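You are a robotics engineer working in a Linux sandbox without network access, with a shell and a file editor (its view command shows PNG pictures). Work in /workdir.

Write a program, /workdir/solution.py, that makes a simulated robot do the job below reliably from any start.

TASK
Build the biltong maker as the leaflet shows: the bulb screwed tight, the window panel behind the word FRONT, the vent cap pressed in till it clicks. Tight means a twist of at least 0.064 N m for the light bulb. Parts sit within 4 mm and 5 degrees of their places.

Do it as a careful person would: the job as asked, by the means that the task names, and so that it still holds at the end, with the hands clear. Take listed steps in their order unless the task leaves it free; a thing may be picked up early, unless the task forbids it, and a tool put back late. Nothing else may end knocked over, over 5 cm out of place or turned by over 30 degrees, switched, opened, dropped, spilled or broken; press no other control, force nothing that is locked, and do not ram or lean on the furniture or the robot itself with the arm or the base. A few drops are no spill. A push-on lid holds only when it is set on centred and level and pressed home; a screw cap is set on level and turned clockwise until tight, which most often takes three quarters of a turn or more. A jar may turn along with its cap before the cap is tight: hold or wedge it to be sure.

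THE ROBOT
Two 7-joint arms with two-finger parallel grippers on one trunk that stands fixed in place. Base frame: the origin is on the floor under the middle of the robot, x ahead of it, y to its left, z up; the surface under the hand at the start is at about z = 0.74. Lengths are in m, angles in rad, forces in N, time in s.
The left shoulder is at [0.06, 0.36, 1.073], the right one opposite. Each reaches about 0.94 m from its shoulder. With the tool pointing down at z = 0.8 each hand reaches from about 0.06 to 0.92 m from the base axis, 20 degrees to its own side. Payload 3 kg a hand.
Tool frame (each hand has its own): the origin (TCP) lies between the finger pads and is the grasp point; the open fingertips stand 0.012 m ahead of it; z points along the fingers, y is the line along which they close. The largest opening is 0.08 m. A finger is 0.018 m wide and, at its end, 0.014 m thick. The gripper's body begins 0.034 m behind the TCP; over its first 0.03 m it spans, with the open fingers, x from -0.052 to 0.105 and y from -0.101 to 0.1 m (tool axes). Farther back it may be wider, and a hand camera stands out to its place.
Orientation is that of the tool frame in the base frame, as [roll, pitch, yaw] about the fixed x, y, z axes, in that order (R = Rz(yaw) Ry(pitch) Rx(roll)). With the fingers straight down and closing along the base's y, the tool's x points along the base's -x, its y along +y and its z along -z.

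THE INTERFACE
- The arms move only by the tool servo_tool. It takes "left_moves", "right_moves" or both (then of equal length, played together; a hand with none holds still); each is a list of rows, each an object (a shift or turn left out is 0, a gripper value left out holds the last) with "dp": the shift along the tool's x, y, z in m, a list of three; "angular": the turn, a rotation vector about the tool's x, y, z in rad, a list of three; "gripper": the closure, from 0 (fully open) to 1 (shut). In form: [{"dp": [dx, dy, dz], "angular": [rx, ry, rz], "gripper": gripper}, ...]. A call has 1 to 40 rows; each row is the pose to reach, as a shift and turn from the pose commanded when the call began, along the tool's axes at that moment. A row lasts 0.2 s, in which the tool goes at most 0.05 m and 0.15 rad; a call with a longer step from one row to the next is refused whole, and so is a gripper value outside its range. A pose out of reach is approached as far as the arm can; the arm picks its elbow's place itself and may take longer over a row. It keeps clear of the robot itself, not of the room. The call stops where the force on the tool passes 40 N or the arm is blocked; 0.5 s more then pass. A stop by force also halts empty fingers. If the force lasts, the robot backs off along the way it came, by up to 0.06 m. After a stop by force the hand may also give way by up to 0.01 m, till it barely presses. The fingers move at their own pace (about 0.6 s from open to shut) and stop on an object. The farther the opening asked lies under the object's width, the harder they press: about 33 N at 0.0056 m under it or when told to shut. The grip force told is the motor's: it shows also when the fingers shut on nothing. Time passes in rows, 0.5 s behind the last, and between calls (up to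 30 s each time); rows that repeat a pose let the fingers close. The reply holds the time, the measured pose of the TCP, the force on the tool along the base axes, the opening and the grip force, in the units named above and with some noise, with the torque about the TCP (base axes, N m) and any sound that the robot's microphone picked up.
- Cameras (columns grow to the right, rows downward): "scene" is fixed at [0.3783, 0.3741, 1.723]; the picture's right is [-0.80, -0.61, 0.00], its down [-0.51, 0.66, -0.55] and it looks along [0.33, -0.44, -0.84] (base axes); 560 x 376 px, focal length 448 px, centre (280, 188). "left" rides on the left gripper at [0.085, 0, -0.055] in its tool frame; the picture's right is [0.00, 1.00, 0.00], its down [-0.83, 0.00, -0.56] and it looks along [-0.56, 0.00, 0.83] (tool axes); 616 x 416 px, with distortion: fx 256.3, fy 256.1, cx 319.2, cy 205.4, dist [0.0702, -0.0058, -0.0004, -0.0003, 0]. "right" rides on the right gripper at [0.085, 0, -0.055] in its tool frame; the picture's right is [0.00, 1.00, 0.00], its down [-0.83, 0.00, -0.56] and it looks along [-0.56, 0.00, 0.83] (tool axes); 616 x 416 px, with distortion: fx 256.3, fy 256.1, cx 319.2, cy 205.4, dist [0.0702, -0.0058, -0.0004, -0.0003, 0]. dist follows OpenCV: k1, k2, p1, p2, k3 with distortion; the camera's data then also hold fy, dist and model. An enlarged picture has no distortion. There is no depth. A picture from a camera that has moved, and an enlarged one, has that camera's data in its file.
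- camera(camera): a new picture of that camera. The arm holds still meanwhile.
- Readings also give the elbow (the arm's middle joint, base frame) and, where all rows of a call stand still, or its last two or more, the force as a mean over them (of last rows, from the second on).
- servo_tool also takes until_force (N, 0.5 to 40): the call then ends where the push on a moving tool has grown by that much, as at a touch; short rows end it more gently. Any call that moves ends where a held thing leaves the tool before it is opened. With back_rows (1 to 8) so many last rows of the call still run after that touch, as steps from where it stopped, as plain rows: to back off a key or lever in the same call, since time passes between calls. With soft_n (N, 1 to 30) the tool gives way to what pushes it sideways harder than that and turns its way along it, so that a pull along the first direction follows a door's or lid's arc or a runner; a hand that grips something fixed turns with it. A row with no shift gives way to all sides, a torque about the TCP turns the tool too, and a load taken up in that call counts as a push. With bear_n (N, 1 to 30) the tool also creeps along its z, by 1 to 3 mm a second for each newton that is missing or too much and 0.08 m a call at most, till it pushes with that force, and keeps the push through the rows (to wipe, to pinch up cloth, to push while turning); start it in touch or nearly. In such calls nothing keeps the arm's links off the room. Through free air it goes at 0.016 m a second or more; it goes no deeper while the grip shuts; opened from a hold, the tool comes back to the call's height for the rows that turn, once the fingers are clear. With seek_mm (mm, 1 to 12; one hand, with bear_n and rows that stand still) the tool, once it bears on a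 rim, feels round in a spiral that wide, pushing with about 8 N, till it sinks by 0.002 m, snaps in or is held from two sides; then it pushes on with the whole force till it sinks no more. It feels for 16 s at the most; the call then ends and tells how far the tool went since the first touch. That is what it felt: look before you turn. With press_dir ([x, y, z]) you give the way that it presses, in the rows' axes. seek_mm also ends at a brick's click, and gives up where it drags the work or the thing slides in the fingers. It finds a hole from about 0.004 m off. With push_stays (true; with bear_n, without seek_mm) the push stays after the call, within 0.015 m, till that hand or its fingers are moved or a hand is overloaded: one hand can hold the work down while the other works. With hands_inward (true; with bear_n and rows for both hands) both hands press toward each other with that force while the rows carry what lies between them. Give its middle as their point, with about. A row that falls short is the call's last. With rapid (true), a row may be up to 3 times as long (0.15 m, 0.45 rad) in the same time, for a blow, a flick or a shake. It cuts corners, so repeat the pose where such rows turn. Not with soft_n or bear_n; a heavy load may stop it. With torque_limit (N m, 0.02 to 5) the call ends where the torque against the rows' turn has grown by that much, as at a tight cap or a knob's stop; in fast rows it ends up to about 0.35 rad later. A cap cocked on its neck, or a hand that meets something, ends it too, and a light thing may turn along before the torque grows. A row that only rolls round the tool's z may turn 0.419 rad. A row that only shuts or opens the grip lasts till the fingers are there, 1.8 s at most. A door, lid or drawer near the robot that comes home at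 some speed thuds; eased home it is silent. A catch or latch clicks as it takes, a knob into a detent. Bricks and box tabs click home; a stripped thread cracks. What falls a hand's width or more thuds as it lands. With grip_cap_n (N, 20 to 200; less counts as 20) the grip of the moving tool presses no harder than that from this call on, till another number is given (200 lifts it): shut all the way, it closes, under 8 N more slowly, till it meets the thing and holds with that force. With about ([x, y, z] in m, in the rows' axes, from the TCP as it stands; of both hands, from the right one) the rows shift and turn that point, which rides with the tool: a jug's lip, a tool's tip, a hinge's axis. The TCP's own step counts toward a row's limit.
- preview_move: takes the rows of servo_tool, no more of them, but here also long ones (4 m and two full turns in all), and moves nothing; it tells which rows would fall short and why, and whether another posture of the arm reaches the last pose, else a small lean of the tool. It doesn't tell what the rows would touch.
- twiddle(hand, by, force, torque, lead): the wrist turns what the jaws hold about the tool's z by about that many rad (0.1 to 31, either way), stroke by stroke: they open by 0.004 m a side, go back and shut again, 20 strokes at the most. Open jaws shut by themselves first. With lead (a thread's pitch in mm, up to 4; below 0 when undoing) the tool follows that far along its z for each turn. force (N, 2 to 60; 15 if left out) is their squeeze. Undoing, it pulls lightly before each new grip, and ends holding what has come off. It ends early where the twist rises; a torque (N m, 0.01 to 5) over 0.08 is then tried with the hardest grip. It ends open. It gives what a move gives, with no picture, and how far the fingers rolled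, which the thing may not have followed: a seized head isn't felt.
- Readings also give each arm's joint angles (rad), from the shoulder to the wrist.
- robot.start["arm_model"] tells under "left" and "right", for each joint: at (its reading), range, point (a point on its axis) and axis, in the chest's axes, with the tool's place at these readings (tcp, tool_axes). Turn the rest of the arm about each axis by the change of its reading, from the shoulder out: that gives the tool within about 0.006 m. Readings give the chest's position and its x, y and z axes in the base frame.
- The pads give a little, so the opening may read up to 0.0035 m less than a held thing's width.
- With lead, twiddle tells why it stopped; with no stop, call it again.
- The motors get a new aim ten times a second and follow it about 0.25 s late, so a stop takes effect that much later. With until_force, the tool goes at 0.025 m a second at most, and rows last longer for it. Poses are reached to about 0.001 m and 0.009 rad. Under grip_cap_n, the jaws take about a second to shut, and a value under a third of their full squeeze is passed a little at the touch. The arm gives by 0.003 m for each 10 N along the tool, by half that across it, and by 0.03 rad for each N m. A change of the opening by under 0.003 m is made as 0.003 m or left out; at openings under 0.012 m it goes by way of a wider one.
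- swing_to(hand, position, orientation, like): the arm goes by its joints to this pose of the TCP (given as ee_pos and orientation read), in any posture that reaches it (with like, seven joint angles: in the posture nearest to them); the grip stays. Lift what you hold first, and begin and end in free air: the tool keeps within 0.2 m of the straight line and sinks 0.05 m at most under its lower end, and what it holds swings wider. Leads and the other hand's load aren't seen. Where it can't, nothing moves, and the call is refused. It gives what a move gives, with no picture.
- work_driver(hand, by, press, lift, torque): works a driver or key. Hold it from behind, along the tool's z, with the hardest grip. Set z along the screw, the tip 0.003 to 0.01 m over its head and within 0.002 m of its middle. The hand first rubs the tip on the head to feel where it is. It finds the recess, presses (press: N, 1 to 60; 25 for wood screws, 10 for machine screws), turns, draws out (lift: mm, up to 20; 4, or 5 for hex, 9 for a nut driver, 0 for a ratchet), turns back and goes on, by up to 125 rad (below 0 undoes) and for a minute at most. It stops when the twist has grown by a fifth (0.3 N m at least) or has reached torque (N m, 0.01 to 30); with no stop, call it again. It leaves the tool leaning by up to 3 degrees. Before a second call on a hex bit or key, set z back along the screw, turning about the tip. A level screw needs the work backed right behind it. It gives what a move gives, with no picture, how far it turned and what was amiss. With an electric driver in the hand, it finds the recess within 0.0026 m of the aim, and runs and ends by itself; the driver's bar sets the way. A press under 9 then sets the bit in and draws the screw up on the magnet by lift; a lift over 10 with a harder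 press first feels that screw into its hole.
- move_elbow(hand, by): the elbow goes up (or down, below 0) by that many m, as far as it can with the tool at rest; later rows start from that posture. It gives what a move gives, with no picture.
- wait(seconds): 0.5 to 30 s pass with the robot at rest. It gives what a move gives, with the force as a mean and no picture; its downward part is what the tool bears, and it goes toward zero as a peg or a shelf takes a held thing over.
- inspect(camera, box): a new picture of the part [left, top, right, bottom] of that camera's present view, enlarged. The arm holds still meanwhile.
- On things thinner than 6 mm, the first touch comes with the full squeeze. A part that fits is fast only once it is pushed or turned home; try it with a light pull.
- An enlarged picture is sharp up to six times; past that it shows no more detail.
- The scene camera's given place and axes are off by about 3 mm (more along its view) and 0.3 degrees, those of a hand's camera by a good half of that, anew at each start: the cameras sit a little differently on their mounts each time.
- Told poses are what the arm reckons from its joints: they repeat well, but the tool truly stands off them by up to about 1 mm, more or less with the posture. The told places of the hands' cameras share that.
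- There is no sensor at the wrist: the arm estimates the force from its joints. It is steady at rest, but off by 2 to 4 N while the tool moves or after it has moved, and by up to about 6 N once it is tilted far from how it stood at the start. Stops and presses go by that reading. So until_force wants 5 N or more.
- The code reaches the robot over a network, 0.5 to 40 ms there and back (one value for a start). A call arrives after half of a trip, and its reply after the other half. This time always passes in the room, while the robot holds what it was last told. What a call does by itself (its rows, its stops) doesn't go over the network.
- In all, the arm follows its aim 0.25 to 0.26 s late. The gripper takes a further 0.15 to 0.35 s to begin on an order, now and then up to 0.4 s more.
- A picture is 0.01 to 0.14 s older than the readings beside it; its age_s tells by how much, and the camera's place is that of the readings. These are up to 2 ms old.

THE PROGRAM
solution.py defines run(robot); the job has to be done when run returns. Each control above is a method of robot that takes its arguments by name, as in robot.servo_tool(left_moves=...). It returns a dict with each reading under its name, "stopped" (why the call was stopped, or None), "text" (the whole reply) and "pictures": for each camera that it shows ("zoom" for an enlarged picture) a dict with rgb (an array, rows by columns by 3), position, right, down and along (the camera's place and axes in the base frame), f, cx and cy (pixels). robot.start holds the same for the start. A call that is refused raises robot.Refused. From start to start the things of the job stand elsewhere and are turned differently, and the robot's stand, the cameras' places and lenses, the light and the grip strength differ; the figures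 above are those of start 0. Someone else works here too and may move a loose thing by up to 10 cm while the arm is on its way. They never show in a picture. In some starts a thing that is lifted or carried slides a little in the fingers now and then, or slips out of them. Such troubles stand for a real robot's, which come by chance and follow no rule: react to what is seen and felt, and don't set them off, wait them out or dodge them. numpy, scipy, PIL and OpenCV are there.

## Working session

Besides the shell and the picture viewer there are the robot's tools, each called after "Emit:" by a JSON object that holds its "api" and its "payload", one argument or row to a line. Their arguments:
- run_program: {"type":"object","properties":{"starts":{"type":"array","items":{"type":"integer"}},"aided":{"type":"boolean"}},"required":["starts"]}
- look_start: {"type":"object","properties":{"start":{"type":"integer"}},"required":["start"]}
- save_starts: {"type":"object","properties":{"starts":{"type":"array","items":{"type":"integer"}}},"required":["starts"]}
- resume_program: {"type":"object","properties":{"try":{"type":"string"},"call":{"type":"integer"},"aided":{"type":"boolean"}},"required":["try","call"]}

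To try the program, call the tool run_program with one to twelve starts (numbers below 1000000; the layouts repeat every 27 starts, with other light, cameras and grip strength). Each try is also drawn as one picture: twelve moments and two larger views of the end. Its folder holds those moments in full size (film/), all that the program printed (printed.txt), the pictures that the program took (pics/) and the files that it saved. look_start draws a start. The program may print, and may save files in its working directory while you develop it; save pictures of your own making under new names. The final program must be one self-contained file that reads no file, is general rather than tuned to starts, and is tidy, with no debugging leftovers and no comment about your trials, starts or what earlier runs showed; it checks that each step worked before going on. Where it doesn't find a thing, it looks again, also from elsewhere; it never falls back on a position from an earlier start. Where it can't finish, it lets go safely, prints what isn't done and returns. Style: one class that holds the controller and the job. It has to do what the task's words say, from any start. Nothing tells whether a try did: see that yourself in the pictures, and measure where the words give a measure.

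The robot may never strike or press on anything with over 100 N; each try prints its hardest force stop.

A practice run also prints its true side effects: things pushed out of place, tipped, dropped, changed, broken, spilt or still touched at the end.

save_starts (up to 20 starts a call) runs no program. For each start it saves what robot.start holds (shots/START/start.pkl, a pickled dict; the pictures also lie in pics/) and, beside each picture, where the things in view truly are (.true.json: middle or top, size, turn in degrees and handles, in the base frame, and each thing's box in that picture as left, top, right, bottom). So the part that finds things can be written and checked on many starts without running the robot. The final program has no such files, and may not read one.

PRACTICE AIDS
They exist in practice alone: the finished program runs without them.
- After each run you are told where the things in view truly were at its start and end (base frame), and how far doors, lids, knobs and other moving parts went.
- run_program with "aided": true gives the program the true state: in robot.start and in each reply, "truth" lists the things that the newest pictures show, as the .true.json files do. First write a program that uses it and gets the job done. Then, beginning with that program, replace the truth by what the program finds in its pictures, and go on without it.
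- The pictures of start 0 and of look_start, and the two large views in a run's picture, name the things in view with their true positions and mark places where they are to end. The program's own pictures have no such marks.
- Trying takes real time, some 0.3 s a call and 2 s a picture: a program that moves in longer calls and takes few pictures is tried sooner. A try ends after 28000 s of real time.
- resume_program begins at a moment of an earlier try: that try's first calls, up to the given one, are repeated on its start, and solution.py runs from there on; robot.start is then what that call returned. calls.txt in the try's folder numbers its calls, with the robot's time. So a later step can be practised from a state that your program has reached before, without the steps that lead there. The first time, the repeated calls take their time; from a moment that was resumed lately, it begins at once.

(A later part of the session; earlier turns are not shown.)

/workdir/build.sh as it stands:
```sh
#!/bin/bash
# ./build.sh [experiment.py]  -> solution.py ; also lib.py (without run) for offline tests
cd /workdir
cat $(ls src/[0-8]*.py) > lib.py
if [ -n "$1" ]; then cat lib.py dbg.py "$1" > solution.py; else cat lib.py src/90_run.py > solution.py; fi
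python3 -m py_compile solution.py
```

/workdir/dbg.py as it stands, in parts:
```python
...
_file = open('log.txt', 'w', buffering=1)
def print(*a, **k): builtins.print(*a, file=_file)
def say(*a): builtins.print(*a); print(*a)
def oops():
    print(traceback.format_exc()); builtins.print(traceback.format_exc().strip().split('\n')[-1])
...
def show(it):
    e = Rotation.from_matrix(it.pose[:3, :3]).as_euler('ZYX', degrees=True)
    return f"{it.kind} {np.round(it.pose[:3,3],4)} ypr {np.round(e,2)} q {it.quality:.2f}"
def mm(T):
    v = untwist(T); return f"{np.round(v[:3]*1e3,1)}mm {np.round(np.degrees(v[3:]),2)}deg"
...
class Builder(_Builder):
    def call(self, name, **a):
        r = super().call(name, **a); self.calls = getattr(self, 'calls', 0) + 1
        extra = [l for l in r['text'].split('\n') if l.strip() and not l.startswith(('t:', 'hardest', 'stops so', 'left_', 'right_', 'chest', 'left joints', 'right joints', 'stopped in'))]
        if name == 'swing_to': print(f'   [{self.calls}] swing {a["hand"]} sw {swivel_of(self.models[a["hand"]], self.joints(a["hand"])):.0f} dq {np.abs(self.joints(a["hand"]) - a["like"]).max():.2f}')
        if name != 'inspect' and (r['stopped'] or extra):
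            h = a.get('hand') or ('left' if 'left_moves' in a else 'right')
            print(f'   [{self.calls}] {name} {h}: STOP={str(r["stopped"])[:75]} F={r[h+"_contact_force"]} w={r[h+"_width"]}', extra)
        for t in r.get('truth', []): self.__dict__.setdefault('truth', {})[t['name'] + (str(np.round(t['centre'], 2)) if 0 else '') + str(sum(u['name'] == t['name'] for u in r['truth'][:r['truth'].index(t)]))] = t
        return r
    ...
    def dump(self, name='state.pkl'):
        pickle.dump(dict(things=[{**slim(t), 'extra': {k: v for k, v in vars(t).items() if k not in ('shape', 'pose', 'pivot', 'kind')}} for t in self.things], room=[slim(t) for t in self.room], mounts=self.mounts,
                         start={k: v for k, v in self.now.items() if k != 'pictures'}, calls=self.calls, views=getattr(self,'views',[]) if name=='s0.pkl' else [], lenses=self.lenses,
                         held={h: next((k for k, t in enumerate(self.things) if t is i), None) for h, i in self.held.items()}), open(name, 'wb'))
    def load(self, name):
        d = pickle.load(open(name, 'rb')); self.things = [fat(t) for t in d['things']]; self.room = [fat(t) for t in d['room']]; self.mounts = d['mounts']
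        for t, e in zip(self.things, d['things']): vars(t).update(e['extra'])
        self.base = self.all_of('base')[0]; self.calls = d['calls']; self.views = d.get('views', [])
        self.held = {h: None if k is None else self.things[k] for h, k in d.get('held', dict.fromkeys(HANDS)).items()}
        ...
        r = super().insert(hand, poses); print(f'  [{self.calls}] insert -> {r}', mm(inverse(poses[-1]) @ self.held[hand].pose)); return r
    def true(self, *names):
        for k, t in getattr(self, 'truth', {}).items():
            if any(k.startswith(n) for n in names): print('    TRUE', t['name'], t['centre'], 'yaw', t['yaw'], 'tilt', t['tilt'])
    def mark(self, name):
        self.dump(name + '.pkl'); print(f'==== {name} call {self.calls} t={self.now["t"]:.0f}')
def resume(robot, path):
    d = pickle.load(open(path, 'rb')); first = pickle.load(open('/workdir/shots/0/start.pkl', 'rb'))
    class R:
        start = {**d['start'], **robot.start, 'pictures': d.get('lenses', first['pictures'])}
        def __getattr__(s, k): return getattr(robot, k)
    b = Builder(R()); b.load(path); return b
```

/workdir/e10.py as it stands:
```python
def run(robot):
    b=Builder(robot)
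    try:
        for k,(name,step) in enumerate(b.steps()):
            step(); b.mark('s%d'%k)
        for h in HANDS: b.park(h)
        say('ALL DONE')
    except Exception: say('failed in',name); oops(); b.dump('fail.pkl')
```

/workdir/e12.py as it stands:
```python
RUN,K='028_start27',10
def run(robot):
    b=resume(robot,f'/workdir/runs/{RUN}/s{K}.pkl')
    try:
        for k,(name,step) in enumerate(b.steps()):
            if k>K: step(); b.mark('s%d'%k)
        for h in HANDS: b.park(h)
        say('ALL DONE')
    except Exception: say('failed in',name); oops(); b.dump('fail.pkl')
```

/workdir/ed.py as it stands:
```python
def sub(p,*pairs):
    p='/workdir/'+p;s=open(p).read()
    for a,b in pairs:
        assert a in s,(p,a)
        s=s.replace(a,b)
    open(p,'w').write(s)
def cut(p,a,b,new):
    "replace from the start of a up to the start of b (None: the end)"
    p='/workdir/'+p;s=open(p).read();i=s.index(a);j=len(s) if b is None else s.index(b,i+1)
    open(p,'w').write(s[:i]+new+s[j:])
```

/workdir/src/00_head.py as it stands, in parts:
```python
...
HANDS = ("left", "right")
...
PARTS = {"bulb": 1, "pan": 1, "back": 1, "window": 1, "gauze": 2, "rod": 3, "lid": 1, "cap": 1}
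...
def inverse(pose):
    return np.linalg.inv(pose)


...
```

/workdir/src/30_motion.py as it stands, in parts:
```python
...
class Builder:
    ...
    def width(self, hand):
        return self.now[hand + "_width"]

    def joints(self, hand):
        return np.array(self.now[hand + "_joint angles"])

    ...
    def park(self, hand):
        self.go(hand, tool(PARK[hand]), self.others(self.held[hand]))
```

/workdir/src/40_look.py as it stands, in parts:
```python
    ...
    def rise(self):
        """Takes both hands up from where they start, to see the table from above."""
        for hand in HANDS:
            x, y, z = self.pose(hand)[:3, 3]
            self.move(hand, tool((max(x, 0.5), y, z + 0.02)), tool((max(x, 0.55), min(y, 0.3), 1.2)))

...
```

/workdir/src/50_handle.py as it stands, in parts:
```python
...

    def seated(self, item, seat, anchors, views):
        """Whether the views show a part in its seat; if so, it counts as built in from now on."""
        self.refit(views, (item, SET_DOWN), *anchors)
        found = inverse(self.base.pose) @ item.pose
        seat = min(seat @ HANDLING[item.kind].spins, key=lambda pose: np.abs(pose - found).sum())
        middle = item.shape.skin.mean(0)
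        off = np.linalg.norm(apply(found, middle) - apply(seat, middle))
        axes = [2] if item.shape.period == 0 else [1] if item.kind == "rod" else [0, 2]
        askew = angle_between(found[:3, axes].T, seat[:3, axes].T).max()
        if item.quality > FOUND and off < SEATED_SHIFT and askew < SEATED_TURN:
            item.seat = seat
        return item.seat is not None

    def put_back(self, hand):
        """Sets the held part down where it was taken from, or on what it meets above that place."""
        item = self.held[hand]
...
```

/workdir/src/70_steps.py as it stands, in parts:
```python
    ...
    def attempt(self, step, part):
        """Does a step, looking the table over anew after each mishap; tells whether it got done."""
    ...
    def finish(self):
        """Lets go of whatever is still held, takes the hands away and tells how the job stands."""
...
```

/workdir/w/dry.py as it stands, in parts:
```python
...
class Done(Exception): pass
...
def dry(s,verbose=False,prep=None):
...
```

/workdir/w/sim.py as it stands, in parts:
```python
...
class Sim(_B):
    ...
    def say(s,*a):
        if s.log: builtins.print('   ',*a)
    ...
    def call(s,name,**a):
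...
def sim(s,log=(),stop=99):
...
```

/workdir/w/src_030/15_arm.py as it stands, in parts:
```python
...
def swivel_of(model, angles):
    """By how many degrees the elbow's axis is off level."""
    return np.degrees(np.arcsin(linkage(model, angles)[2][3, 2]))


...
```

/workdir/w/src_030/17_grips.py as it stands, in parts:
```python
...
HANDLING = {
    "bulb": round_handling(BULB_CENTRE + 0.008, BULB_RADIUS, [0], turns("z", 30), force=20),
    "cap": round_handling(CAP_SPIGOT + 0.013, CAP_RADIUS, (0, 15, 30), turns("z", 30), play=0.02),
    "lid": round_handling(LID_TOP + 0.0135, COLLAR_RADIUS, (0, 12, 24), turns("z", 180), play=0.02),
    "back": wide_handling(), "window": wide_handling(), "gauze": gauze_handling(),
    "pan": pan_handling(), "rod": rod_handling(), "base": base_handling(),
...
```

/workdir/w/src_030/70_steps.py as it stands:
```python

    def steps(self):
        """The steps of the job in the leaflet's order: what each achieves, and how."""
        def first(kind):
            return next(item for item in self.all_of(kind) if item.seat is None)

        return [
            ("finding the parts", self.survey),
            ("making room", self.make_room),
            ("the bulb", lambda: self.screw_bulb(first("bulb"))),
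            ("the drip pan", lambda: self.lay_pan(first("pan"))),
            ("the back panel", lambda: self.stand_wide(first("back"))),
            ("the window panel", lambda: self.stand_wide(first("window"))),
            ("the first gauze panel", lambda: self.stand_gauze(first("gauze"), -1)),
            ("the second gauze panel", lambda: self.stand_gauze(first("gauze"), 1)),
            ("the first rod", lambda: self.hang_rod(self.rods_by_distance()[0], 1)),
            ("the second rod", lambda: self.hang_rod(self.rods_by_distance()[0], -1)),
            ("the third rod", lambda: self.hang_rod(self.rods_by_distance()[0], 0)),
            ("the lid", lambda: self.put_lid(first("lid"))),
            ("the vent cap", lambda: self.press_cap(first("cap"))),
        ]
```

```bash
cd /workdir && cat src/60_job.py src/70_steps.py src/90_run.py; cat w/sim.py w/dry.py w/all.sh
```

```text
    # The job

    def on_base(self, item, points=(0, 0, 0)):
        """Points of a thing, in the base's frame."""
        return apply(inverse(self.base.pose) @ item.pose, points)

    def anchors(self, *kinds):
        """The base and the panels of these kinds that stand in it, with how far they may be off."""
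        panels = [(panel, LEANING) for panel in self.all_of(*kinds) if panel.seat is not None]
        return [(self.base, NEARLY), *panels]

    def screw_bulb(self, bulb):
        seat = shift(z=SOCKET_TOP - 0.019)

        def over(height):
            return self.base.pose @ shift(z=SOCKET_TOP + height)

        def path(_):
            return [over(0.004), over(-0.01)]

        hand = self.install(bulb, [over(0.09), over(0.012)], path, self.anchors(),
                            [(25, 25), (-25, 35)], (0.002, 0, 0))
        self.forget_hold(hand)
        tight = any("torque" in (self.call("twiddle", hand=hand, by=25, torque=0.18, lead=2.8)["stopped"] or "")
                    for _ in range(4))
        bulb.pose = self.base.pose @ seat
        self.confirm(hand, bulb, seat, self.anchors())
        if not tight:
            bulb.seat = None
            raise RuntimeError("the bulb has not come tight")

    def lay_pan(self, pan):
        seat = shift(z=UPRIGHT_TOP)

        def path(grip):
            place, edge = self.base.pose @ seat, (0.05 * np.sign(grip[0, 3]), 0, 0)
            return [*edge_first(place, edge, 7, PEG_TOP - UPRIGHT_TOP, 0.004, 0.0013), place]

        entry = [self.base.pose @ shift(z=PEG_TOP + 0.025)]
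        hand = self.install(pan, entry, path, self.anchors(), [(30, 25), (90, 35)], (0.0015, 0, 0))
        self.confirm(hand, pan, seat, self.anchors())

    def stand_wide(self, panel):
        end = 1 if panel.kind == "back" else -1
        lean = 15 * (end * self.base.pose[0, 0] > 0)
        seat = wide_seat(end)

        def place(out=0.0, up=0.0, inward=0.0):
            return self.base.pose @ seat @ shift(0, out, up) @ turn("x", inward)

        def path(grip):
            edge = (WIDE_HALF * np.sign(grip[0, 3]), 0, 0)
            return [*edge_first(place(), edge, 2, BASE_TOP - GROOVE_FLOOR, 0.003, 0.001),
                    place(0, 0.005), place(0.0016, 0.003, 0.5), place(0.0016, 0, 0.5)]

        entry = [place(0.025, 0.145, lean), place(0.012, 0.085, lean / 2), place(0.004, 0.042)]
        hand = self.install(panel, entry, path, self.anchors(), [(45, 25), (90, 30)], (0, 0.001, 0))
        self.move(hand, shift(*place()[:3, 1] * 0.002) @ self.pose(hand), step=0.002)
        self.confirm(hand, panel, seat, self.anchors())

    def stand_gauze(self, panel, end):
        seat = gauze_seat(end)

        def place(along=0.0, out=0.0, up=0.0):
            return self.base.pose @ seat @ shift(along, -out, up)

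        def path(grip):
            lead, up = np.sign(grip[0, 3]), BASE_TOP - GROOVE_FLOOR + 0.005
            corner = (lead * GAUZE_HALF, PANEL_HALF, 0)
            stops = [(-0.003, 0.016, 6, 9), (-0.003, 0, 6, 9), (0.0015, 0, 6, 9), (0.0015, 0, 0, 9), (0, 0, 0, 0)]
            poses = [place(lead * along, out, up) @ about(corner, turn("z", lead * yaw) @ turn("x", lean))
                     for along, out, yaw, lean in stops]
            return [*poses, *edge_first(place(), (lead * GAUZE_HALF, 0, 0), 0.3, up - 0.005, 0, 0)[1:2],
                    place(0, 0, 0.005), place(0, -0.0012, 0.003), place(0, -0.0012)]

        entry = [place(0, 0.045, 0.045) @ turn("x", 5)]
        anchors = self.anchors("back", "window")
        hand = self.install(panel, entry, path, anchors, [(60, 50), (0, 25)], (0, 0.001, 0))
        self.confirm(hand, panel, seat, anchors)

    def taking_cost(self, rod, things):
        return self.plan(rod, [shift(z=0.06) @ rod.pose], things).cost

    def hanging_cost(self, rod, things, base_pose):
        """What it would cost to take this rod from among these things once the panels stand."""
        return self.plan(rod, [base_pose @ rod_seat(0)], things + [walls(base_pose)]).cost

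    def clear_base(self):
        """Draws the base back if a rod lies so close by it that the fingers can't get round that."""
        rods = self.all_of("rod")
        if max(self.taking_cost(rod, self.others(*rods)) for rod in rods) >= FORBIDDEN:
            self.drag_base(self.base_place(self.base_start[:3, 3] + (0.025, 0, 0), self.others(self.base)))

    def work_place(self):
        """Where the base is to stand: where it is, unless that is hard to reach."""
        if self.base.pose[0, 3] < EASY_REACH + 0.01:
            return self.base.pose
        return self.base_place((EASY_REACH, *self.base.pose[1:3, 3]), self.others(self.base, *self.all_of("rod")))

    def make_room(self, rod):
        """Lays a rod aside if the hand couldn't get at it once the panels stand."""
        rods, goal = self.rods_by_distance(), self.work_place()
        taken_before = rods[:[other is rod for other in rods].index(True) + 1]
        if self.hand_with(rod) or self.hanging_cost(rod, self.others(self.base, *taken_before), goal) > 1.2:
            self.lay_aside(rod, self.free_place(rod, goal))

    def draw_base_near(self):
        if np.linalg.norm(self.work_place() - self.base.pose) > 0.005:
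            self.drag_base(self.work_place())

    def rods_by_distance(self):
        """The loose rods, the farthest from the base first."""
        rods = [rod for rod in self.all_of("rod") if rod.seat is None]
        return sorted(rods, key=lambda rod: -np.linalg.norm(self.on_base(rod)))

    def base_place(self, wish, things):
        """The free place nearest to the wish to which the base may be moved from its first one."""
        steps = np.array([step for step in product(np.arange(-0.04, 0.041, 0.002), repeat=2)
                          if np.hypot(*step) < BASE_PLAY])
        places = np.array([shift(*step) @ self.base_start for step in steps])
        gaps = clearance(places, box(0.085, 0.125, (0.001, BASE_TOP))[None], things)
        away = np.linalg.norm((places[:, :3, 3] - wish), axis=1)
        return places[(away + 0.01 * shortfall(gaps - 0.002, 0.002)).argmin()]

    def drag_base(self, goal):
        plan = self.plan(self.base, [goal], self.others(self.base))
        self.grasp(plan.hand, self.base, plan.grip, NEARLY)
        self.move(plan.hand, goal @ plan.grip, step=0.003, until_force=15)
        self.release(plan.hand, HANDLING["base"].opening + 0.01)
        middle = apply(self.base.pose, [(0, 0, BASE_TOP)])
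        views = [self.observe(plan.hand, middle, azimuth, 60, 0.3, skin_of(self.base)) for azimuth in (30, -30)]
        if not self.refit(views, (self.base, ROUGHLY)):
            raise RuntimeError("the base is not where it was put")

    def free_place(self, rod, base_pose):
        """A nearby spot of bare table to which a rod can be taken, and from which it can be hung."""
        xs, ys = (np.arange(low, high, 0.02) for low, high in WORKSPACE)
        places = np.array([shift(x, y, TABLE + ROD_RADIUS) @ turn("z", yaw)
                           for x, y, yaw in product(xs, ys, (0, 90))])
        room, things = box(0.04, ROD_HALF + 0.03, ROD_RADIUS), self.others(rod)
        spots = np.array([apply(place, box_skin(room, 0.02))[:, :2] for place in places])
        bare = plan_view(self.views, "table", TABLE, spots).mean(1) > 0.93
        places = places[bare & (clearance(places, room[None], things) > 0)]
        grips = np.array([tool((0, 0, 0.02), yaw) for yaw in (90, -90)])[:, None]
        around, over = things + [walls(base_pose)], base_pose @ shift(z=BOX_TOP)
        costs = np.min([self.strain(hand, (places @ grips)[None], OPEN, around)
                        + self.strain(hand, (over @ grips)[None], OPEN, []).min()
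                        for hand in HANDS], axis=(0, 1))
        costs += np.linalg.norm(places[:, :3, 3] - rod.pose[:3, 3], axis=1)
        for place in places[np.argsort(costs)[:90:3]]:
            if (self.hanging_cost(thing("rod", place), things, base_pose) < 1.5
                    and self.plan(rod, [place], things).cost < FORBIDDEN):
                return place
        raise RuntimeError("there is no way to get a rod from beside the base")

    def lay_aside(self, rod, place):
        hand, spin = self.fetch(rod, [shift(z=0.03) @ place], [place])
        self.insert(hand, [shift(z=height) @ place @ spin for height in (0.012, 0.003)])
        self.release(hand, HANDLING["rod"].opening + 0.004)
        rod.pose = place

    def hang_rod(self, rod, notch):
        seat = rod_seat(notch)

        def path(grip):
            faces = [self.on_base(panel, (0, PANEL_HALF, PANEL_HEIGHT))[1] for panel in self.all_of("gauze")]
            place, play = self.base.pose @ seat @ shift(y=np.mean(faces)), np.ptp(faces) / 2 - ROD_HALF
            edge = (0, ROD_HALF * (1 if grip[1, 2] > 0 else -1), 0)
            poses = edge_first(place, edge, 6, PANEL_HEIGHT - NOTCH_FLOOR, 0.005 - play, 0.002 + abs(play))
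            return [*poses, place @ shift(z=0.012), place]

        entry = [self.base.pose @ seat @ shift(z=0.05)]
        hand = self.install(rod, entry, path, self.anchors("gauze"), [(0, 30)], (0.001, 0, 0))
        self.confirm(hand, rod, seat, self.anchors("gauze"))

    def put_lid(self, lid):
        seat = shift(z=BOX_TOP - LID_RIM)

        def path(_):
            faces = [(0, y, PANEL_HEIGHT) for y in (-PANEL_HALF, PANEL_HALF)]
            tops = np.vstack([self.on_base(panel, faces) for panel in self.all_of(*PANELS)])[:, :2]
            lead = np.where(tops.max(0) + tops.min(0) > 0, 1, -1)
            near, far = (tops * lead).max(0) - LID_INNER, (tops * lead).min(0) + LID_INNER
            dipped = about((*lead * LID_INNER, LID_RIM), turn("y", 4 * lead[0]) @ turn("x", -2.5 * lead[1]))
            wide, snug = lead * (near + 0.005), lead * (np.minimum(near, far) - (0.003, 0.0015))
            stops = [(wide, 0.014), (wide, 0.004), (snug, 0.004), ((0, 0), 0.003), ((0, 0), 0)]
            poses = [self.base.pose @ seat @ shift(*place, up) for place, up in stops]
            return [*(pose @ dipped for pose in poses[:3]), *poses[2:]]

        entry = [self.base.pose @ shift(z=BOX_TOP + 0.04)]
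        hand = self.install(lid, entry, path, self.anchors(*PANELS), [(60, 5), (0, 10)], (0.001, 0.001, 0))
        self.confirm(hand, lid, seat, self.anchors(*PANELS))

    def press_cap(self, cap):
        lid = self.all_of("lid")[0]
        lid_seat, collar = lid.seat, shift(z=COLLAR_TOP)

        def path(_):
            return [lid.pose @ collar @ shift(z=height) for height in (0.004, -0.004)]

        def clicked():
            return any("snap" in sound or "click" in sound for sound in self.sounds)

        entry, anchors = [lid.pose @ collar @ shift(z=0.012)], [(self.base, NEARLY), (lid, LEANING)]
        self.sounds = []
        hand = self.install(cap, entry, path, anchors, [(75, 15), (0, 15)], (0.0015, 0, 0))
        self.call("servo_tool", **{hand + "_moves": [{}] * 15}, bear_n=28)
        if not clicked():
            self.release(hand, HANDLING["cap"].opening)
            self.set_width(hand, 0)
            top = apply(lid.pose @ collar, (0, 0, CAP_TOP + FINGERTIP))
            fingers = tool(top, tool_angles(hand, self.pose(hand))[3])
            self.move(hand, shift(z=0.01) @ fingers, step=0.01)
            self.move(hand, shift(z=-CAP_SPIGOT) @ fingers, step=0.004, until_force=6)
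            self.call("servo_tool", **{hand + "_moves": [{}] * 15}, bear_n=30)
            self.move(hand, shift(z=0.01) @ self.pose(hand), step=0.005)
        self.confirm(hand, cap, lid_seat @ collar @ shift(z=-CAP_SPIGOT), anchors)
        if not clicked():
            cap.seat = None
            raise RuntimeError("the cap has not clicked")

    def loose(self, kind):
        return next(item for item in self.all_of(kind) if item.seat is None)

    def steps(self):
        """The steps of the job in the leaflet's order, each with the part that it moves."""
        yield self.survey, None
        yield self.clear_base, None
        for rod in self.rods_by_distance():
            yield self.make_room, rod
        yield self.draw_base_near, None
        yield self.screw_bulb, self.loose("bulb")
        yield self.lay_pan, self.loose("pan")
        for kind in ("back", "window"):
            yield self.stand_wide, self.loose(kind)
        for end in (-1, 1):
            yield partial(self.stand_gauze, end=end), self.loose("gauze")
        for notch in (1, -1, 0):
            yield partial(self.hang_rod, notch=notch), self.rods_by_distance()[0]
        yield self.put_lid, self.loose("lid")
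        yield self.press_cap, self.loose("cap")

    def succeeds(self, action, *arguments):
        try:
            action(*arguments)
        except (RuntimeError, self.robot.Refused) as trouble:
            print(f"Trouble: {trouble}.")
            return False
        return True

    def attempt(self, step, part):
        """Does a step, looking the table over anew after each mishap; tells whether it got done."""
        for count in range(ATTEMPTS):
            if count and step != self.survey and not self.succeeds(self.find_again, part):
                continue
            if self.succeeds(step, *([part] if part else [])):
                return True
        return False

    def build(self):
        self.rise()
        all(self.attempt(step, part) for step, part in self.steps())
        self.finish()

    def finish(self):
        """Lets go of whatever is still held, takes the hands away and tells how the job stands."""
        for hand in HANDS:
            if self.held[hand] and not self.succeeds(self.put_back, hand) and self.held[hand]:
                self.succeeds(self.set_down, hand)
        for hand in HANDS:
            self.succeeds(self.park, hand)
        left = [kind for kind, count in PARTS.items()
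                if sum(item.seat is not None for item in self.all_of(kind)) < count]
        print(f"Not done: {', '.join(left)}." if left else "The biltong maker is built.")


def run(robot):
    Builder(robot).build()
"runs the real steps on a kinematic robot with perfect vision"
from dry import world,plan_view
from off import *
import off,time
off.plan_view=plan_view
off.fit=lambda *a,**k:None
_B=Builder.__mro__[1]
class Sim(_B):
    log=False
    def __init__(s,robot):
        super().__init__(robot);s.now['stopped']=None;s.calls=0;s.notes=[];s.swings=0;s.worst={};s.step=''
    def say(s,*a):
        if s.log: builtins.print('   ',*a)
    def watch(s,h,postures):
        things=s.others(s.held[h])+s.room+s.arm(OTHER[h])
        g=min(clearance(p,b,things).min() for p,b in links_at(h,s.models[h],postures))
        if g<s.worst.get(s.step,(1,))[0]:
            names=[t.kind for t in s.others(s.held[h])]+['table','room','stand','HAND','WRIST','ARM']
            L=links_at(h,s.models[h],postures);c=min((clearance(p,b,[t]).min(),n,ln) for t,n in zip(things,names) for (p,b),ln in zip(L,('wrist','arm')))
            who=sys._getframe(4).f_code.co_name
            s.worst[s.step]=(g,f'{h[0]}.{c[2]}-{c[1]}@{who}',s.calls)
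            if g<0: s.say('TIGHT',round(g*1e3),s.worst[s.step][1],np.round(tool_angles(h,linkage(s.models[h],postures[-1])[0]),2),np.round(tool_angles(OTHER[h],s.pose(OTHER[h])),2))
    def call(s,name,**a):
        s.calls+=1;n=s.now=dict(s.now);n['stopped']=None;n['text']='click';n['sounds']=['click']
        if name=='servo_tool':
            for h in HANDS:
                rows=a.get(h+'_moves')
                if not rows: continue
                A=s.pose(h);P=[A];prev=np.eye(4)
                assert len(rows)<=40
                for r in rows:
                    D=twist(np.r_[r.get('dp',[0,0,0]),r.get('angular',[0,0,0])]);e=untwist(inverse(prev)@D);prev=D
                    assert np.linalg.norm(e[:3])<=0.05 and np.linalg.norm(e[3:])<=0.15,e
                    P.append(A@D)
                    if 'gripper' in r: n[h+'_width']=max(0.08*(1-r['gripper']),s.target if r['gripper']==1 else 0)
                m=s.models[h];Q=joints_along(m,s.joints(h),np.array(P))[0];s.watch(h,Q)
                T=linkage(m,Q[-1])[0]@inverse(linkage(m,Q[0])[0])@A
                err=untwist(inverse(P[-1])@T)
                if np.linalg.norm(err[:3])<.003 and np.linalg.norm(err[3:])<.02: T=P[-1]
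                else: s.notes.append(f'short {s.step} {h} {mm(inverse(P[-1])@T)}')
                n[h+'_joint angles']=Q[-1].tolist();n[h+'_ee_pos']=T[:3,3].tolist();n[h+'_orientation']=Rotation.from_matrix(T[:3,:3]).as_euler('xyz').tolist()
                n['t']+=.2*len(rows)+.5
        elif name=='swing_to':
            h=a['hand'];s.swings+=1;s.watch(h,[np.array(a['like'])]);n[h+'_joint angles']=a['like'];n['t']+=1.5;s.say('swing',h,round(swivel_of(s.models[h],s.joints(h))))
        elif name=='twiddle': n['stopped']='the twist at the wrist rose to the torque asked for'
        for h,i in s.held.items():
            if i: i.pose=s.pose(h)@inverse(i.pivot)
        return n
    def look(s,*a,**k): s.calls+=1
    def refit(s,views,*loose,**k):
        for i,_ in loose: i.quality=.6;i.spread=np.zeros(6)
        return True
    def grasp(s,hand,item,grip,*a,**k):
        s.target=HANDLING[item.kind].width-.001;return super().grasp(hand,item,grip,*a,**k)
    def go(s,hand,goal,things):
        s.say('go',hand,np.round(tool_angles(hand,s.pose(hand)),2),'->',np.round(tool_angles(hand,goal),2));t=time.process_time()
        super().go(hand,goal,things);sw=swivel_of(s.models[hand],s.joints(hand));s.say('   sw',round(sw),np.round(s.joints(hand),2),'cpu',round(time.process_time()-t,1))
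    def best_swing(s,hand,path,*a):
        r=super().best_swing(hand,path,*a)
        if r[0]>.003: s.say('  best_swing',hand,len(path),np.round(r[:2],3),np.round(s.joints(hand),2),'miss',round(joints_along(s.models[hand],r[2][-1],path)[1],3),np.round(tool_angles(hand,path[-1]),2))
        return r
    def route(s,hand,goal,things):
        r=super().route(hand,goal,things)
        if r[1]>0:
            path=s.path_to(hand,*r[0]);m=s.margins(hand,path,s.width(hand),things,s.held[hand])
            s.say('  route lack',round(r[1],3),np.round(r[0][1:-1],2).tolist(),*[np.round(v[::3]*1e3).astype(int) for v in m])
        return r
    def vantage(s,*a,**k):
        r=super().vantage(*a,**k);s.say('vantage cost',round(r[1],2));return r
    def plan(s,*a,**k):
        p=super().plan(*a,**k);g=lambda G:np.round(np.r_[G[:3,3]*1e3,tool_angles('right',G)[3:]]).astype(int).tolist();s.say('PLAN',a[0].kind,round(p.cost,2),p.giver,g(p.first),p.hand,g(p.grip));return p
    def confirm(s,hand,item,seat,*a,**k):
        item.pose=shift(z=(s.base.pose@seat)[2,3]-item.pose[2,3])@item.pose
        P=item.pose;s.release(hand,HANDLING[item.kind].opening);item.pose=P
        found=inverse(s.base.pose)@item.pose
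        item.seat=min(seat@HANDLING[item.kind].spins,key=lambda p:np.abs(p-found).sum());item.pose=s.base.pose@item.seat
off.print=lambda *a,**k:None
def sim(s,log=(),stop=99):
    t=time.process_time();b=world(s,Sim);res='ok'
    for h in HANDS:
        x,y,z=b.pose(h)[:3,3];b.move(h,tool((max(x,.5),y,z+.02)),tool((max(x,.55),min(y,.3),1.2)))
    for k,(name,f) in enumerate(b.steps()):
        if k==0: continue
        if k>stop: break
        b.step=k;b.log=k in log
        try: f()
        except RuntimeError as e: res=f'FAIL {k} {e}';break
    else:
        b.step=13
        try:
            for h in HANDS: b.park(h)
        except RuntimeError as e: res=f'FAIL park {e}'
    tight={k:f'{g*1e3:.0f} {h}' for k,(g,h,c) in b.worst.items() if g<0.002}
    builtins.print(f'{s:2d}',np.round(b.base.pose[:2,3],3),res,'calls',b.calls,'swings',b.swings,f't {b.now["t"]:.0f} cpu {time.process_time()-t:.0f}',tight,b.notes[:3],flush=True)
    return b
if __name__=='__main__':
    a=sys.argv[1:]
    if '-' in a: sim(int(a[0]),list(map(int,a[2:])))
    else:
        for s in map(int,a): sim(s)
"plans all steps on the true layouts, moving nothing"
from refit import *
MISS={1:(.745,.03),10:(.795,-.12),11:(.795,.03),12:(.745,-.02),22:(.695,.03),24:(.695,-.12)}
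def world(s,cls=None):
    T={}
    for f in glob.glob(f'/workdir/shots/{s}/pics/*.true.json'):
        for t in json.load(open(f))['things']: T[(t['name'],tuple(t['centre']))]=t
    g=lambda n:sorted([t for k,t in T.items() if k[0]==n],key=lambda t:t['centre'][1])
    st=pickle.load(open(f'/workdir/shots/{s}/start.pkl','rb'));b=(cls or Builder)(Fake(st));b.calls=0
    P=lambda t,z,dy=90:shift(*t['centre'][:2],z)@turn('z',wrap(t['yaw']+dy,180))
    bx,by=MISS.get(s) or g('grooved base')[0]['centre'][:2]
    b.base=thing('base',shift(bx,by,TABLE));b.things=[b.base]
    for n,k,z in(('vented lid','lid',0),('drip pan','pan',0),('light bulb','bulb',.004),('vent cap','cap',0)):
        b.things.append(thing(k,P(g(n)[0],TABLE+z)))
    rest=P(g('rod rest')[0],TABLE) if g('rod rest') else shift(bx-.168,by,TABLE)
    b.things.append(thing('rest',rest));rods=[thing('rod',P(t,t['centre'][2])) for t in g('hanging rod')]
    for x in(0,-.035,.035):
        p=rest@shift(x,0,ROD_ON_REST)
        if len(rods)<3 and all(np.linalg.norm(r.pose[:3,3]-p[:3,3])>.01 for r in rods): rods.append(thing('rod',p))
    b.things+=rods
    H=P(g('back panel')[0],TABLE,0)@shift(0,-0.078-0.0035,0);h=thing('holder',H);b.things.append(h)
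    for i,k in enumerate(('gauze','window','gauze','back')): b.things.append(thing(k,H@shift(0,SLOT_PITCH*(i-1.5),SLOT_FLOOR)@turn('x',-1.7)))
    b.room.append(obstacle(np.eye(4),box((-1,2),(by+.645,2),(0,2)),*[box((bx+.18+l,2),(by-.5,by),(0,TABLE+z)) for l,z in((0,.1),(.02,.2),(.04,.28))]))
    b.room.append(obstacle(b.all_of('bulb')[0].pose,*disc_boxes(0.02,(-0.004,0.02))))
    b.views=(bx,by);return b
def plan_view(views,name,h,grid):
    bx,by=views
    return ((grid[...,0]>bx-.257)&(np.abs(grid[...,1]-by)<.655))*1.
import off;off.plan_view=plan_view
class Done(Exception): pass
class Dry(Builder):
    verbose=False
    def install(self,item,entry,path,*a):
        way=entry+path(np.eye(4));p=Builder.__mro__[1].plan(self,item,way,self.others(item));self.last=p
        if self.verbose is True or self.verbose==item.kind:
            how=HANDLING[item.kind];oth=self.others(item)
            for nm,h,Ps in(('take',p.giver,np.array([item.pose@p.first,*(lifting(item)@p.first)])),('put',p.hand,np.array(way)@p.spin@p.grip)):
                m=self.margins(h,Ps,how.opening,oth);print('   ',item.kind,nm,h,[np.round(x*1e3).astype(int).tolist() for x in m])
            print('    palm',clearance((item.pose@p.first)[None],hand_boxes(how.opening)[:5],[item]),np.round(tool_angles('right',p.first),3),np.round(tool_angles('right',p.grip),3))
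        item.pose=way[-1]@p.spin;item.seat=inverse(self.base.pose)@item.pose
        raise Done
def _fetch(self,item,entry,path):
    try: self.install(item,entry,lambda g:path)
    except Done: pass
    item.seat=None;raise Done
Dry.fetch=_fetch
def _aside(self,rod,place):
    self.last=self.plan(rod,[place],self.others(rod));self.note+=f' as{np.round(place[:2,3],2)}{self.last.cost:.1f}';rod.pose=place
def _drag(self,goal):
    self.last=self.plan(self.base,[goal],self.others(self.base));self.note+=f' drag{np.round((goal-self.base.pose)[:2,3]*1e3)}{self.last.cost:.1f}';self.base.pose=goal
Dry.lay_aside=_aside;Dry.drag_base=_drag;Dry.note=''
Dry.plan=Builder.__mro__[1].plan
def dry(s,verbose=False,prep=None):
    b=world(s,Dry);b.verbose=verbose;out=[]
    if prep: prep(b)
    for name,f in steps(b):
        try: f()
        except Done: pass
        except RuntimeError as e: out.append(name+' FAIL');continue
        p=b.last;out.append(f"{name} {p.giver[0]}{p.hand[0] if p.hand!=p.giver else ' '}{p.cost:4.1f}")
    print(f'{s:2d}',np.round(b.base.pose[:2,3],3),'|'.join(out),b.note,flush=True)
def steps(b):
    A=lambda k,i=0:b.all_of(k)[i];free=A('pan').pose
    yield 'room',b.make_room
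    yield 'bulb',lambda:b.screw_bulb(A('bulb'))
    yield 'pan',lambda:b.lay_pan(A('pan'))
    yield from [('back',lambda:b.stand_wide(A('back'))),('win',lambda:b.stand_wide(A('window'))),
       ('gR',lambda:b.stand_gauze(A('gauze'),-1)),('gL',lambda:b.stand_gauze(A('gauze',1),1))]
    for r,n in zip(b.rods_by_distance(),(1,0,-1)): yield 'r',lambda:b.hang_rod(r,n)
    yield 'lid',lambda:b.put_lid(A('lid'))
    yield 'cap',lambda:b.press_cap(A('cap'))
if __name__=='__main__':
    for s in map(int,sys.argv[1:]): dry(s,len(sys.argv)==2)
#!/bin/bash
export OMP_NUM_THREADS=1 OPENBLAS_NUM_THREADS=1
echo ${@:-$(seq 0 26)} | tr ' ' '\n' | xargs -P2 -n1 python3 ${SIM:-sim.py} > all.txt 2>&1
sort -n all.txt | cut -c1-${W:-260}
```

```bash
cd /workdir && cat off.py lg.sh ed.py w/refit.py w/t5.py w/t7.py; ls runs | tail -5; cat runs/030_start40/printed.txt | tail -20; ./lg.sh 030_start27 | tail -30
```

```text
"offline helpers: a Builder on a kinematic fake robot"
import sys,pickle,os,glob
sys.path.insert(0,'/workdir')
src=open('/workdir/lib.py').read()+open('/workdir/dbg.py').read().replace("open('log.txt', 'w', buffering=1)","sys.stdout")
exec(compile(src,'sol','exec'),globals())
class Fake:
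    Refused=ValueError
    def __init__(s,start):
        s.start=dict(start);s.now=dict(start);s.now['text']='';s.now['stopped']=None;s.paths=[]
    def T(s,h): return shift(*s.now[h+'_ee_pos'])@turn('xyz',np.degrees(s.now[h+'_orientation']))
    def put(s,h,T):
        s.now[h+'_ee_pos']=T[:3,3].tolist();s.now[h+'_orientation']=Rotation.from_matrix(T[:3,:3]).as_euler('xyz').tolist()
    def servo_tool(s,left_moves=None,right_moves=None,**k):
        for h,rows in(('left',left_moves),('right',right_moves)):
            if not rows: continue
            assert len(rows)<=40
            A=s.T(h);prev=np.eye(4)
            for r in rows:
                D=twist(np.r_[r.get('dp',[0,0,0]),r.get('angular',[0,0,0])]);e=untwist(inverse(prev)@D);prev=D
                assert np.linalg.norm(e[:3])<=0.05 and np.linalg.norm(e[3:])<=0.15,e
                if 'gripper' in r: s.now[h+'_width']=0.08*(1-r['gripper'])
            s.put(h,A@D);s.now['t']+=0.2*len(rows)+0.5
        return dict(s.now)
def offline(path):
    d=pickle.load(open(path,'rb'));st=dict(d['start']);st['pictures']=pickle.load(open('/workdir/shots/0/start.pkl','rb'))['pictures']
    b=Builder(Fake(st));b.load(path);return b
def last(s): return sorted(glob.glob(f'/workdir/runs/*_start{s}'))[-1]
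#!/bin/bash
# short view of a log: lg.sh run [from-pattern]
grep -v "^    \|^  File\| fit[0-9]* " /workdir/runs/$1/log.txt | sed 's/  */ /g; s/\[ /[/g' | cut -c1-${W:-170} | awk -v p="${2:-.}" '$0~p{f=1} f'
def sub(p,*pairs):
    p='/workdir/'+p;s=open(p).read()
    for a,b in pairs:
        assert a in s,(p,a)
        s=s.replace(a,b)
    open(p,'w').write(s)
def cut(p,a,b,new):
    "replace from the start of a up to the start of b (None: the end)"
    p='/workdir/'+p;s=open(p).read();i=s.index(a);j=len(s) if b is None else s.index(b,i+1)
    open(p,'w').write(s[:i]+new+s[j:])
"load a logged fit: views, loose, fixed, mounts"
import sys,pickle,glob,json
sys.path.insert(0,'/workdir')
from off import *
import viz
from PIL import Image
def pics(run): return sorted(glob.glob(run+'/pics/*zoom.png'))
def load_fit(run,n):
    d=pickle.load(open(f'{run}/fits/{n:03d}.pkl','rb'));P=pics(run);V=[]
    J=[json.load(open(p[:-3]+'json')) for p in P]
    for v in d['views']:
        told=v['tool']@v['lens']
        k=min(range(len(P)),key=lambda k:np.linalg.norm(np.array(J[k]['position'])-told[:3,3])+abs(J[k]['f']-v['focal'])+abs(J[k]['cx']-.5-v['centre'][0])+1e-7*abs(k-v.get('n',0)))
        rgb=np.array(Image.open(P[k]).convert('RGB'))
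        w=SimpleNamespace(**v);w.colour=np.log(cv2.GaussianBlur(rgb.astype(np.float32),(0,0),0.6)+8);w.hands=[fat(h) for h in v['hands']];w.rgb=rgb
        V.append(w)
    return V,[(fat(i),s) for i,s in d['loose']],[fat(o) for o in d['fixed']],d['mounts']
def draw(V,items,others=(),out='/workdir/w/a.png',cols=3,scale=1):
    ims=[]
    for v in V:
        im=overlay(v,items,others);ims.append(cv2.resize(im,None,fx=scale,fy=scale,interpolation=cv2.INTER_AREA))
    viz.sheet(out,ims,cols)
from sim import *
def why(b,item,way,things):
    p=b.plan(item,way,things);how=HANDLING[item.kind]
    builtins.print(' cost',round(p.cost,2),p.giver,np.round(tool_angles('right',p.first),3),p.hand,np.round(tool_angles('right',p.grip),3))
    for nm,h,Ps in(('take',p.giver,np.array([item.pose@p.first@shift(z=-STANDOFF),item.pose@p.first,*(lifting(item)@p.first)])),('put',p.hand,np.array(way)@p.spin@p.grip)):
        m=b.margins(h,Ps,how.opening,things);builtins.print('   ',nm,h,[np.round(x*1e3).astype(int).tolist() for x in m],np.round(tool_angles(h,Ps[-1]),2))
if __name__=='__main__':
    s,k=map(int,sys.argv[1:3]);b=sim(s,stop=k-1)
    def f(item,entry,path): why(b,item,entry+path,b.others(item));sys.exit()
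    b.fetch=f;b.steps()[k][1]()
from sim import *
def state(path):
    o=offline(path);b=Sim(o.robot)
    for k in('things','room','base','held','mounts'): setattr(b,k,getattr(o,k))
    b.log=True;return b
if __name__=='__main__':
    b=state('/workdir/runs/029_start27/fail.pkl');b.courses['right']=[b.pose('right')]
    builtins.print(np.round(tool_angles('left',b.pose('left')),2),b.joints('left'))
    item=b.held['right']
    b.observe('left',skin_of(item),-60,5,0.2+0.036*.6)
027_start27
028_start27
029_start27
030_start27
030_start40
ALL DONE
 [181] t=468 go right [0.53 -0.03 1.13 70.15 -0.02 14.91] elbow y -0.32 sw -1 cpu 0.1
 [189] swing left sw 0 dq 0.05
 [190] t=485 go left [0.52 0.33 1.22 0. 0. -0. ] elbow y 0.34 sw 3 cpu 0.2
 [192] t=494 go right [0.71 -0.29 1.01 180.24 -4.98 14.98] elbow y -0.34 sw 1 cpu 0.3
 [195] t=500 go left [0.55 -0.04 1.2 -60. 0. 17. ] elbow y 0.30 sw -2 cpu 0.1
 [197] t=502 go left [0.46 -0.05 1.13 -45. 0. 29. ] elbow y 0.32 sw 7 cpu 0.0
 [201] insert -> True [-1. -1.5 -1.1]mm [-0.28 0.18 0.28]deg
CONFIRM gauze [-1.8 0.7 -0.8 -1. 0.2 0.1]
==== s6 call 205 t=520
PLAN gauze cost 0.07 left [-18, 6, 214, 0, 0, 0] spin 0 cpu 0.4
 [206] t=524 go left [0.78 0.23 1.03 -6.68 -1.75 -0.01] elbow y 0.34 sw -8 cpu 0.1
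 [214] t=544 go right [0.52 -0.45 1.2 0. 0. -0. ] elbow y -0.37 sw 1 cpu 0.1
 [216] t=554 go left [0.71 0.05 1.01 -179.81 5.02 -0.03] elbow y 0.33 sw -23 cpu 0.1
 [217] swing left sw -15 dq 0.02
 [218] swing left sw -1 dq 0.01
 [221] t=562 go right [0.7 -0.17 1.17 90. 0. 32. ] elbow y -0.34 sw -0 cpu 0.1
 [223] t=566 go right [0.51 -0.14 1.09 45. 0. 29. ] elbow y -0.35 sw -4 cpu 0.1
 [227] servo_tool left: STOP=stopped in row 15 (left hand): the force on the tool changed by as much as F=[-0.8, 1.2, -2.3] w=0.0201 []
 [227] insert -> True [0.9 -0.7 0.7]mm [0.04 -0.27 -0.04]deg
CONFIRM gauze [1.7 -1. 0.2 -0.3 -0.1 0.1]
==== s7 call 231 t=584
PLAN rod cost 0.36 right [0, 0, 8, -90, 0, 0] spin 180 cpu 3.0
 [232] t=591 go right [0.6 -0.62 0.82 -0. 0. -0. ] elbow y -0.44 sw -5 cpu 0.1
 [239] swing left sw -11 dq 0.00
 [240] t=608 go left [0.52 0.33 1.22 0. 0. -0. ] elbow y 0.36 sw 0 cpu 0.2
 [241] servo_tool right: STOP=stopped in row 4 (right hand): the held thing left the tool; the commanded F=[0.0, 1.4, 0.2] w=0.0 []
failed in the first rod
Traceback (most recent call last):
RuntimeError: the rod slipped out of the fingers
```

```bash
cd /workdir && python3 - <<'E'
from ed import *
sub('dbg.py',
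("calls=self.calls, views=","calls=self.calls, base_start=self.base_start, views="),
("if name=='s0.pkl' else []","if name in ('s0.pkl','s1.pkl') else []"),
("self.views = d.get('views', [])","self.views = d.get('views', []); self.base_start = d.get('base_start', self.base.pose)"),
("        if name == 'swing_to': print(f'   [{self.calls}] swing {a[\"hand\"]} sw {swivel_of(self.models[a[\"hand\"]], self.joints(a[\"hand\"])):.0f} dq {np.abs(self.joints(a[\"hand\"]) - a[\"like\"]).max():.2f}')\n",""),
("        r = super().call(name, **a); self.calls = getattr(self, 'calls', 0) + 1\n",
"""        self.calls = getattr(self, 'calls', 0) + 1; widths = {h: self.width(h) for h in HANDS if self.held[h]}
        try: r = super().call(name, **a)
        except RuntimeError: print(f'   [{self.calls}] {name} LOST', self.now['stopped'], self.now['text'].count('heard'), self.sounds[-1:]); raise
        for h, w in widths.items():
            if abs(self.width(h) - w) > 0.0004: print(f'   [{self.calls}] {name} WIDTH {h} {w} -> {self.width(h)}')
"""),
("    def true(self, *names):","""    def seated(self, item, seat, anchors, views):
        ok = super().seated(item, seat, anchors, views); found = inverse(self.base.pose) @ item.pose
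        seat = min(seat @ HANDLING[item.kind].spins, key=lambda pose: np.abs(pose - found).sum())
        print('CONFIRM', item.kind, ok, mm(inverse(seat) @ found), f'q {item.quality:.2f}'); return ok
    def succeeds(self, action, *a):
        try: action(*a)
        except (RuntimeError, self.robot.Refused) as e:
            say(f'TROUBLE [{self.calls}]', e); print(''.join(traceback.format_tb(e.__traceback__)[1:-1])); self.troubles = getattr(self, 'troubles', 0) + 1
            self.dump(f'fail{self.troubles}.pkl'); return False
        return True
    def follow_up(self, item, views):
        before = item.pose; ok = super().follow_up(item, views)
        if not ok or item.pose is not before: print('  follow_up', ok, show(item), 'moved', mm(inverse(before) @ item.pose))
        return ok
    def true(self, *names):"""),
("def resume(robot, path):","""NAMES = 'survey clear room0 room1 room2 near bulb pan back window g0 g1 r0 r1 r2 lid cap'.split()
def job(b, first=0, last=99):
    \"the steps from first on\"
    try:
        if first: b.loose = lambda kind: None; b.rods_by_distance = lambda: [None] * 3
        steps = b.steps()
        for k in range(first): next(steps)
        if first: del b.loose, b.rods_by_distance
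        for k, (step, part) in enumerate(steps, first):
            if k > last: return
            if not b.attempt(step, part): say('FAILED', NAMES[k]); break
            b.mark('s%d' % k); print('====', NAMES[k])
        b.finish(); say('not seated:', [t.kind for t in b.things if t.seat is None and t.kind in PARTS], f'calls {b.calls} t {b.now["t"]:.0f}')
    except Exception: oops(); b.dump('crash.pkl')
def resume(robot, path):"""))
open('e10.py','w').write("def run(robot):\n    b=Builder(robot); b.rise(); job(b)\n")
open('e12.py','w').write("RUN,K='028_start27',10\ndef run(robot):\n    job(resume(robot,f'/workdir/runs/{RUN}/s{K}.pkl'),K+1)\n")
cut('w/dry.py','class Done(',None,'')
sub('w/dry.py',("b.views=(bx,by);","b.views=(bx,by);b.base_start=b.base.pose;"))
cut('w/sim.py','    for h in HANDS:\n        x,y,z=b.pose',"    tight=","""    b.rise()
    for k,(f,part) in enumerate(b.steps()):
        if k==0: continue
        if k>stop: break
        b.step=NAMES[k];b.log=k in log
        try: f(*([part] if part else []))
        except RuntimeError as e: res=f'FAIL {k} {NAMES[k]} {e}';break
    else:
        b.step='park'
        try:
            for h in HANDS: b.park(h)
        except RuntimeError as e: res=f'FAIL park {e}'
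""")
sub('w/sim.py',("n['text']='click';n['sounds']=['click']","s.sounds.append('heard: snap')"))
sub('w/t5.py',("b.fetch=f;b.steps()[k][1]()","b.fetch=f;job(b,k)"))
sub('w/t7.py',("'held','mounts')","'held','mounts','base_start')"))
E
./build.sh e10.py && cd w && time python3 sim.py 13
```

```text
13 [ 0.745 -0.07 ] ok calls 292 swings 10 t 597 cpu 41 {} []
real	0m43.115s
user	0m40.517s
sys	0m1.385s
```

```bash
cd /workdir && python3 - <<'E'
from ed import *
cut('dbg.py',"        for t in r.get('truth', []):","        return r\n    def look","""        if name == 'inspect': self.note_truth(r)
""")
cut('dbg.py',"    def true(self, *names):","    def mark(","""    def note_truth(self, r):
        known = self.__dict__.setdefault('truth', [])
        for t in r.get('truth', []):
            if not any(u['name'] == t['name'] and np.linalg.norm(np.subtract(u['centre'], t['centre'])) < 0.002 and abs((u['tilt'] or 0) - (t['tilt'] or 0)) < 2 for u in known):
                known.append(t); builtins.print(f'[{self.calls}]', t['name'], t['centre'], 'yaw', t['yaw'], 'tilt', t['tilt'], file=_truth)
""")
sub('dbg.py',("def print(*a, **k)","_truth = open('truth.txt', 'w', buffering=1) if _file is not sys.stdout else sys.stdout\ndef print(*a, **k)"))
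E
./build.sh e10.py; python3 - <<'E'
import json,glob
f=glob.glob('/workdir/shots/0/pics/*.true.json')[0];d=json.load(open(f));print(d['things'][:2]);print([t['name'] for t in d['things']]);print([('tilt' in t) for t in d['things']])
E
cd w; (./all.sh > all_out.txt 2>&1 &)
```

```text
[{'name': 'back panel', 'centre': [0.799, 0.269, 0.866], 'size': [0.223, 0.009, 0.235], 'yaw': -7.0, 'tilt': 2, 'foot_top_z': [0.748, 0.983], 'box': [87, 220, 188, 335]}, {'name': 'window panel', 'centre': [0.787, 0.166, 0.866], 'size': [0.223, 0.009, 0.235], 'yaw': -7.0, 'tilt': 2, 'foot_top_z': [0.748, 0.983], 'box': [133, 187, 225, 301]}]
['back panel', 'window panel', 'gauze panel', 'gauze panel', 'drip pan', 'hanging rod', 'hanging rod', 'hanging rod', 'vented lid', 'light bulb', 'vent cap', 'grooved base', 'rod rest']
[True, True, True, True, True, True, True, True, True, True, True, True, True]
```

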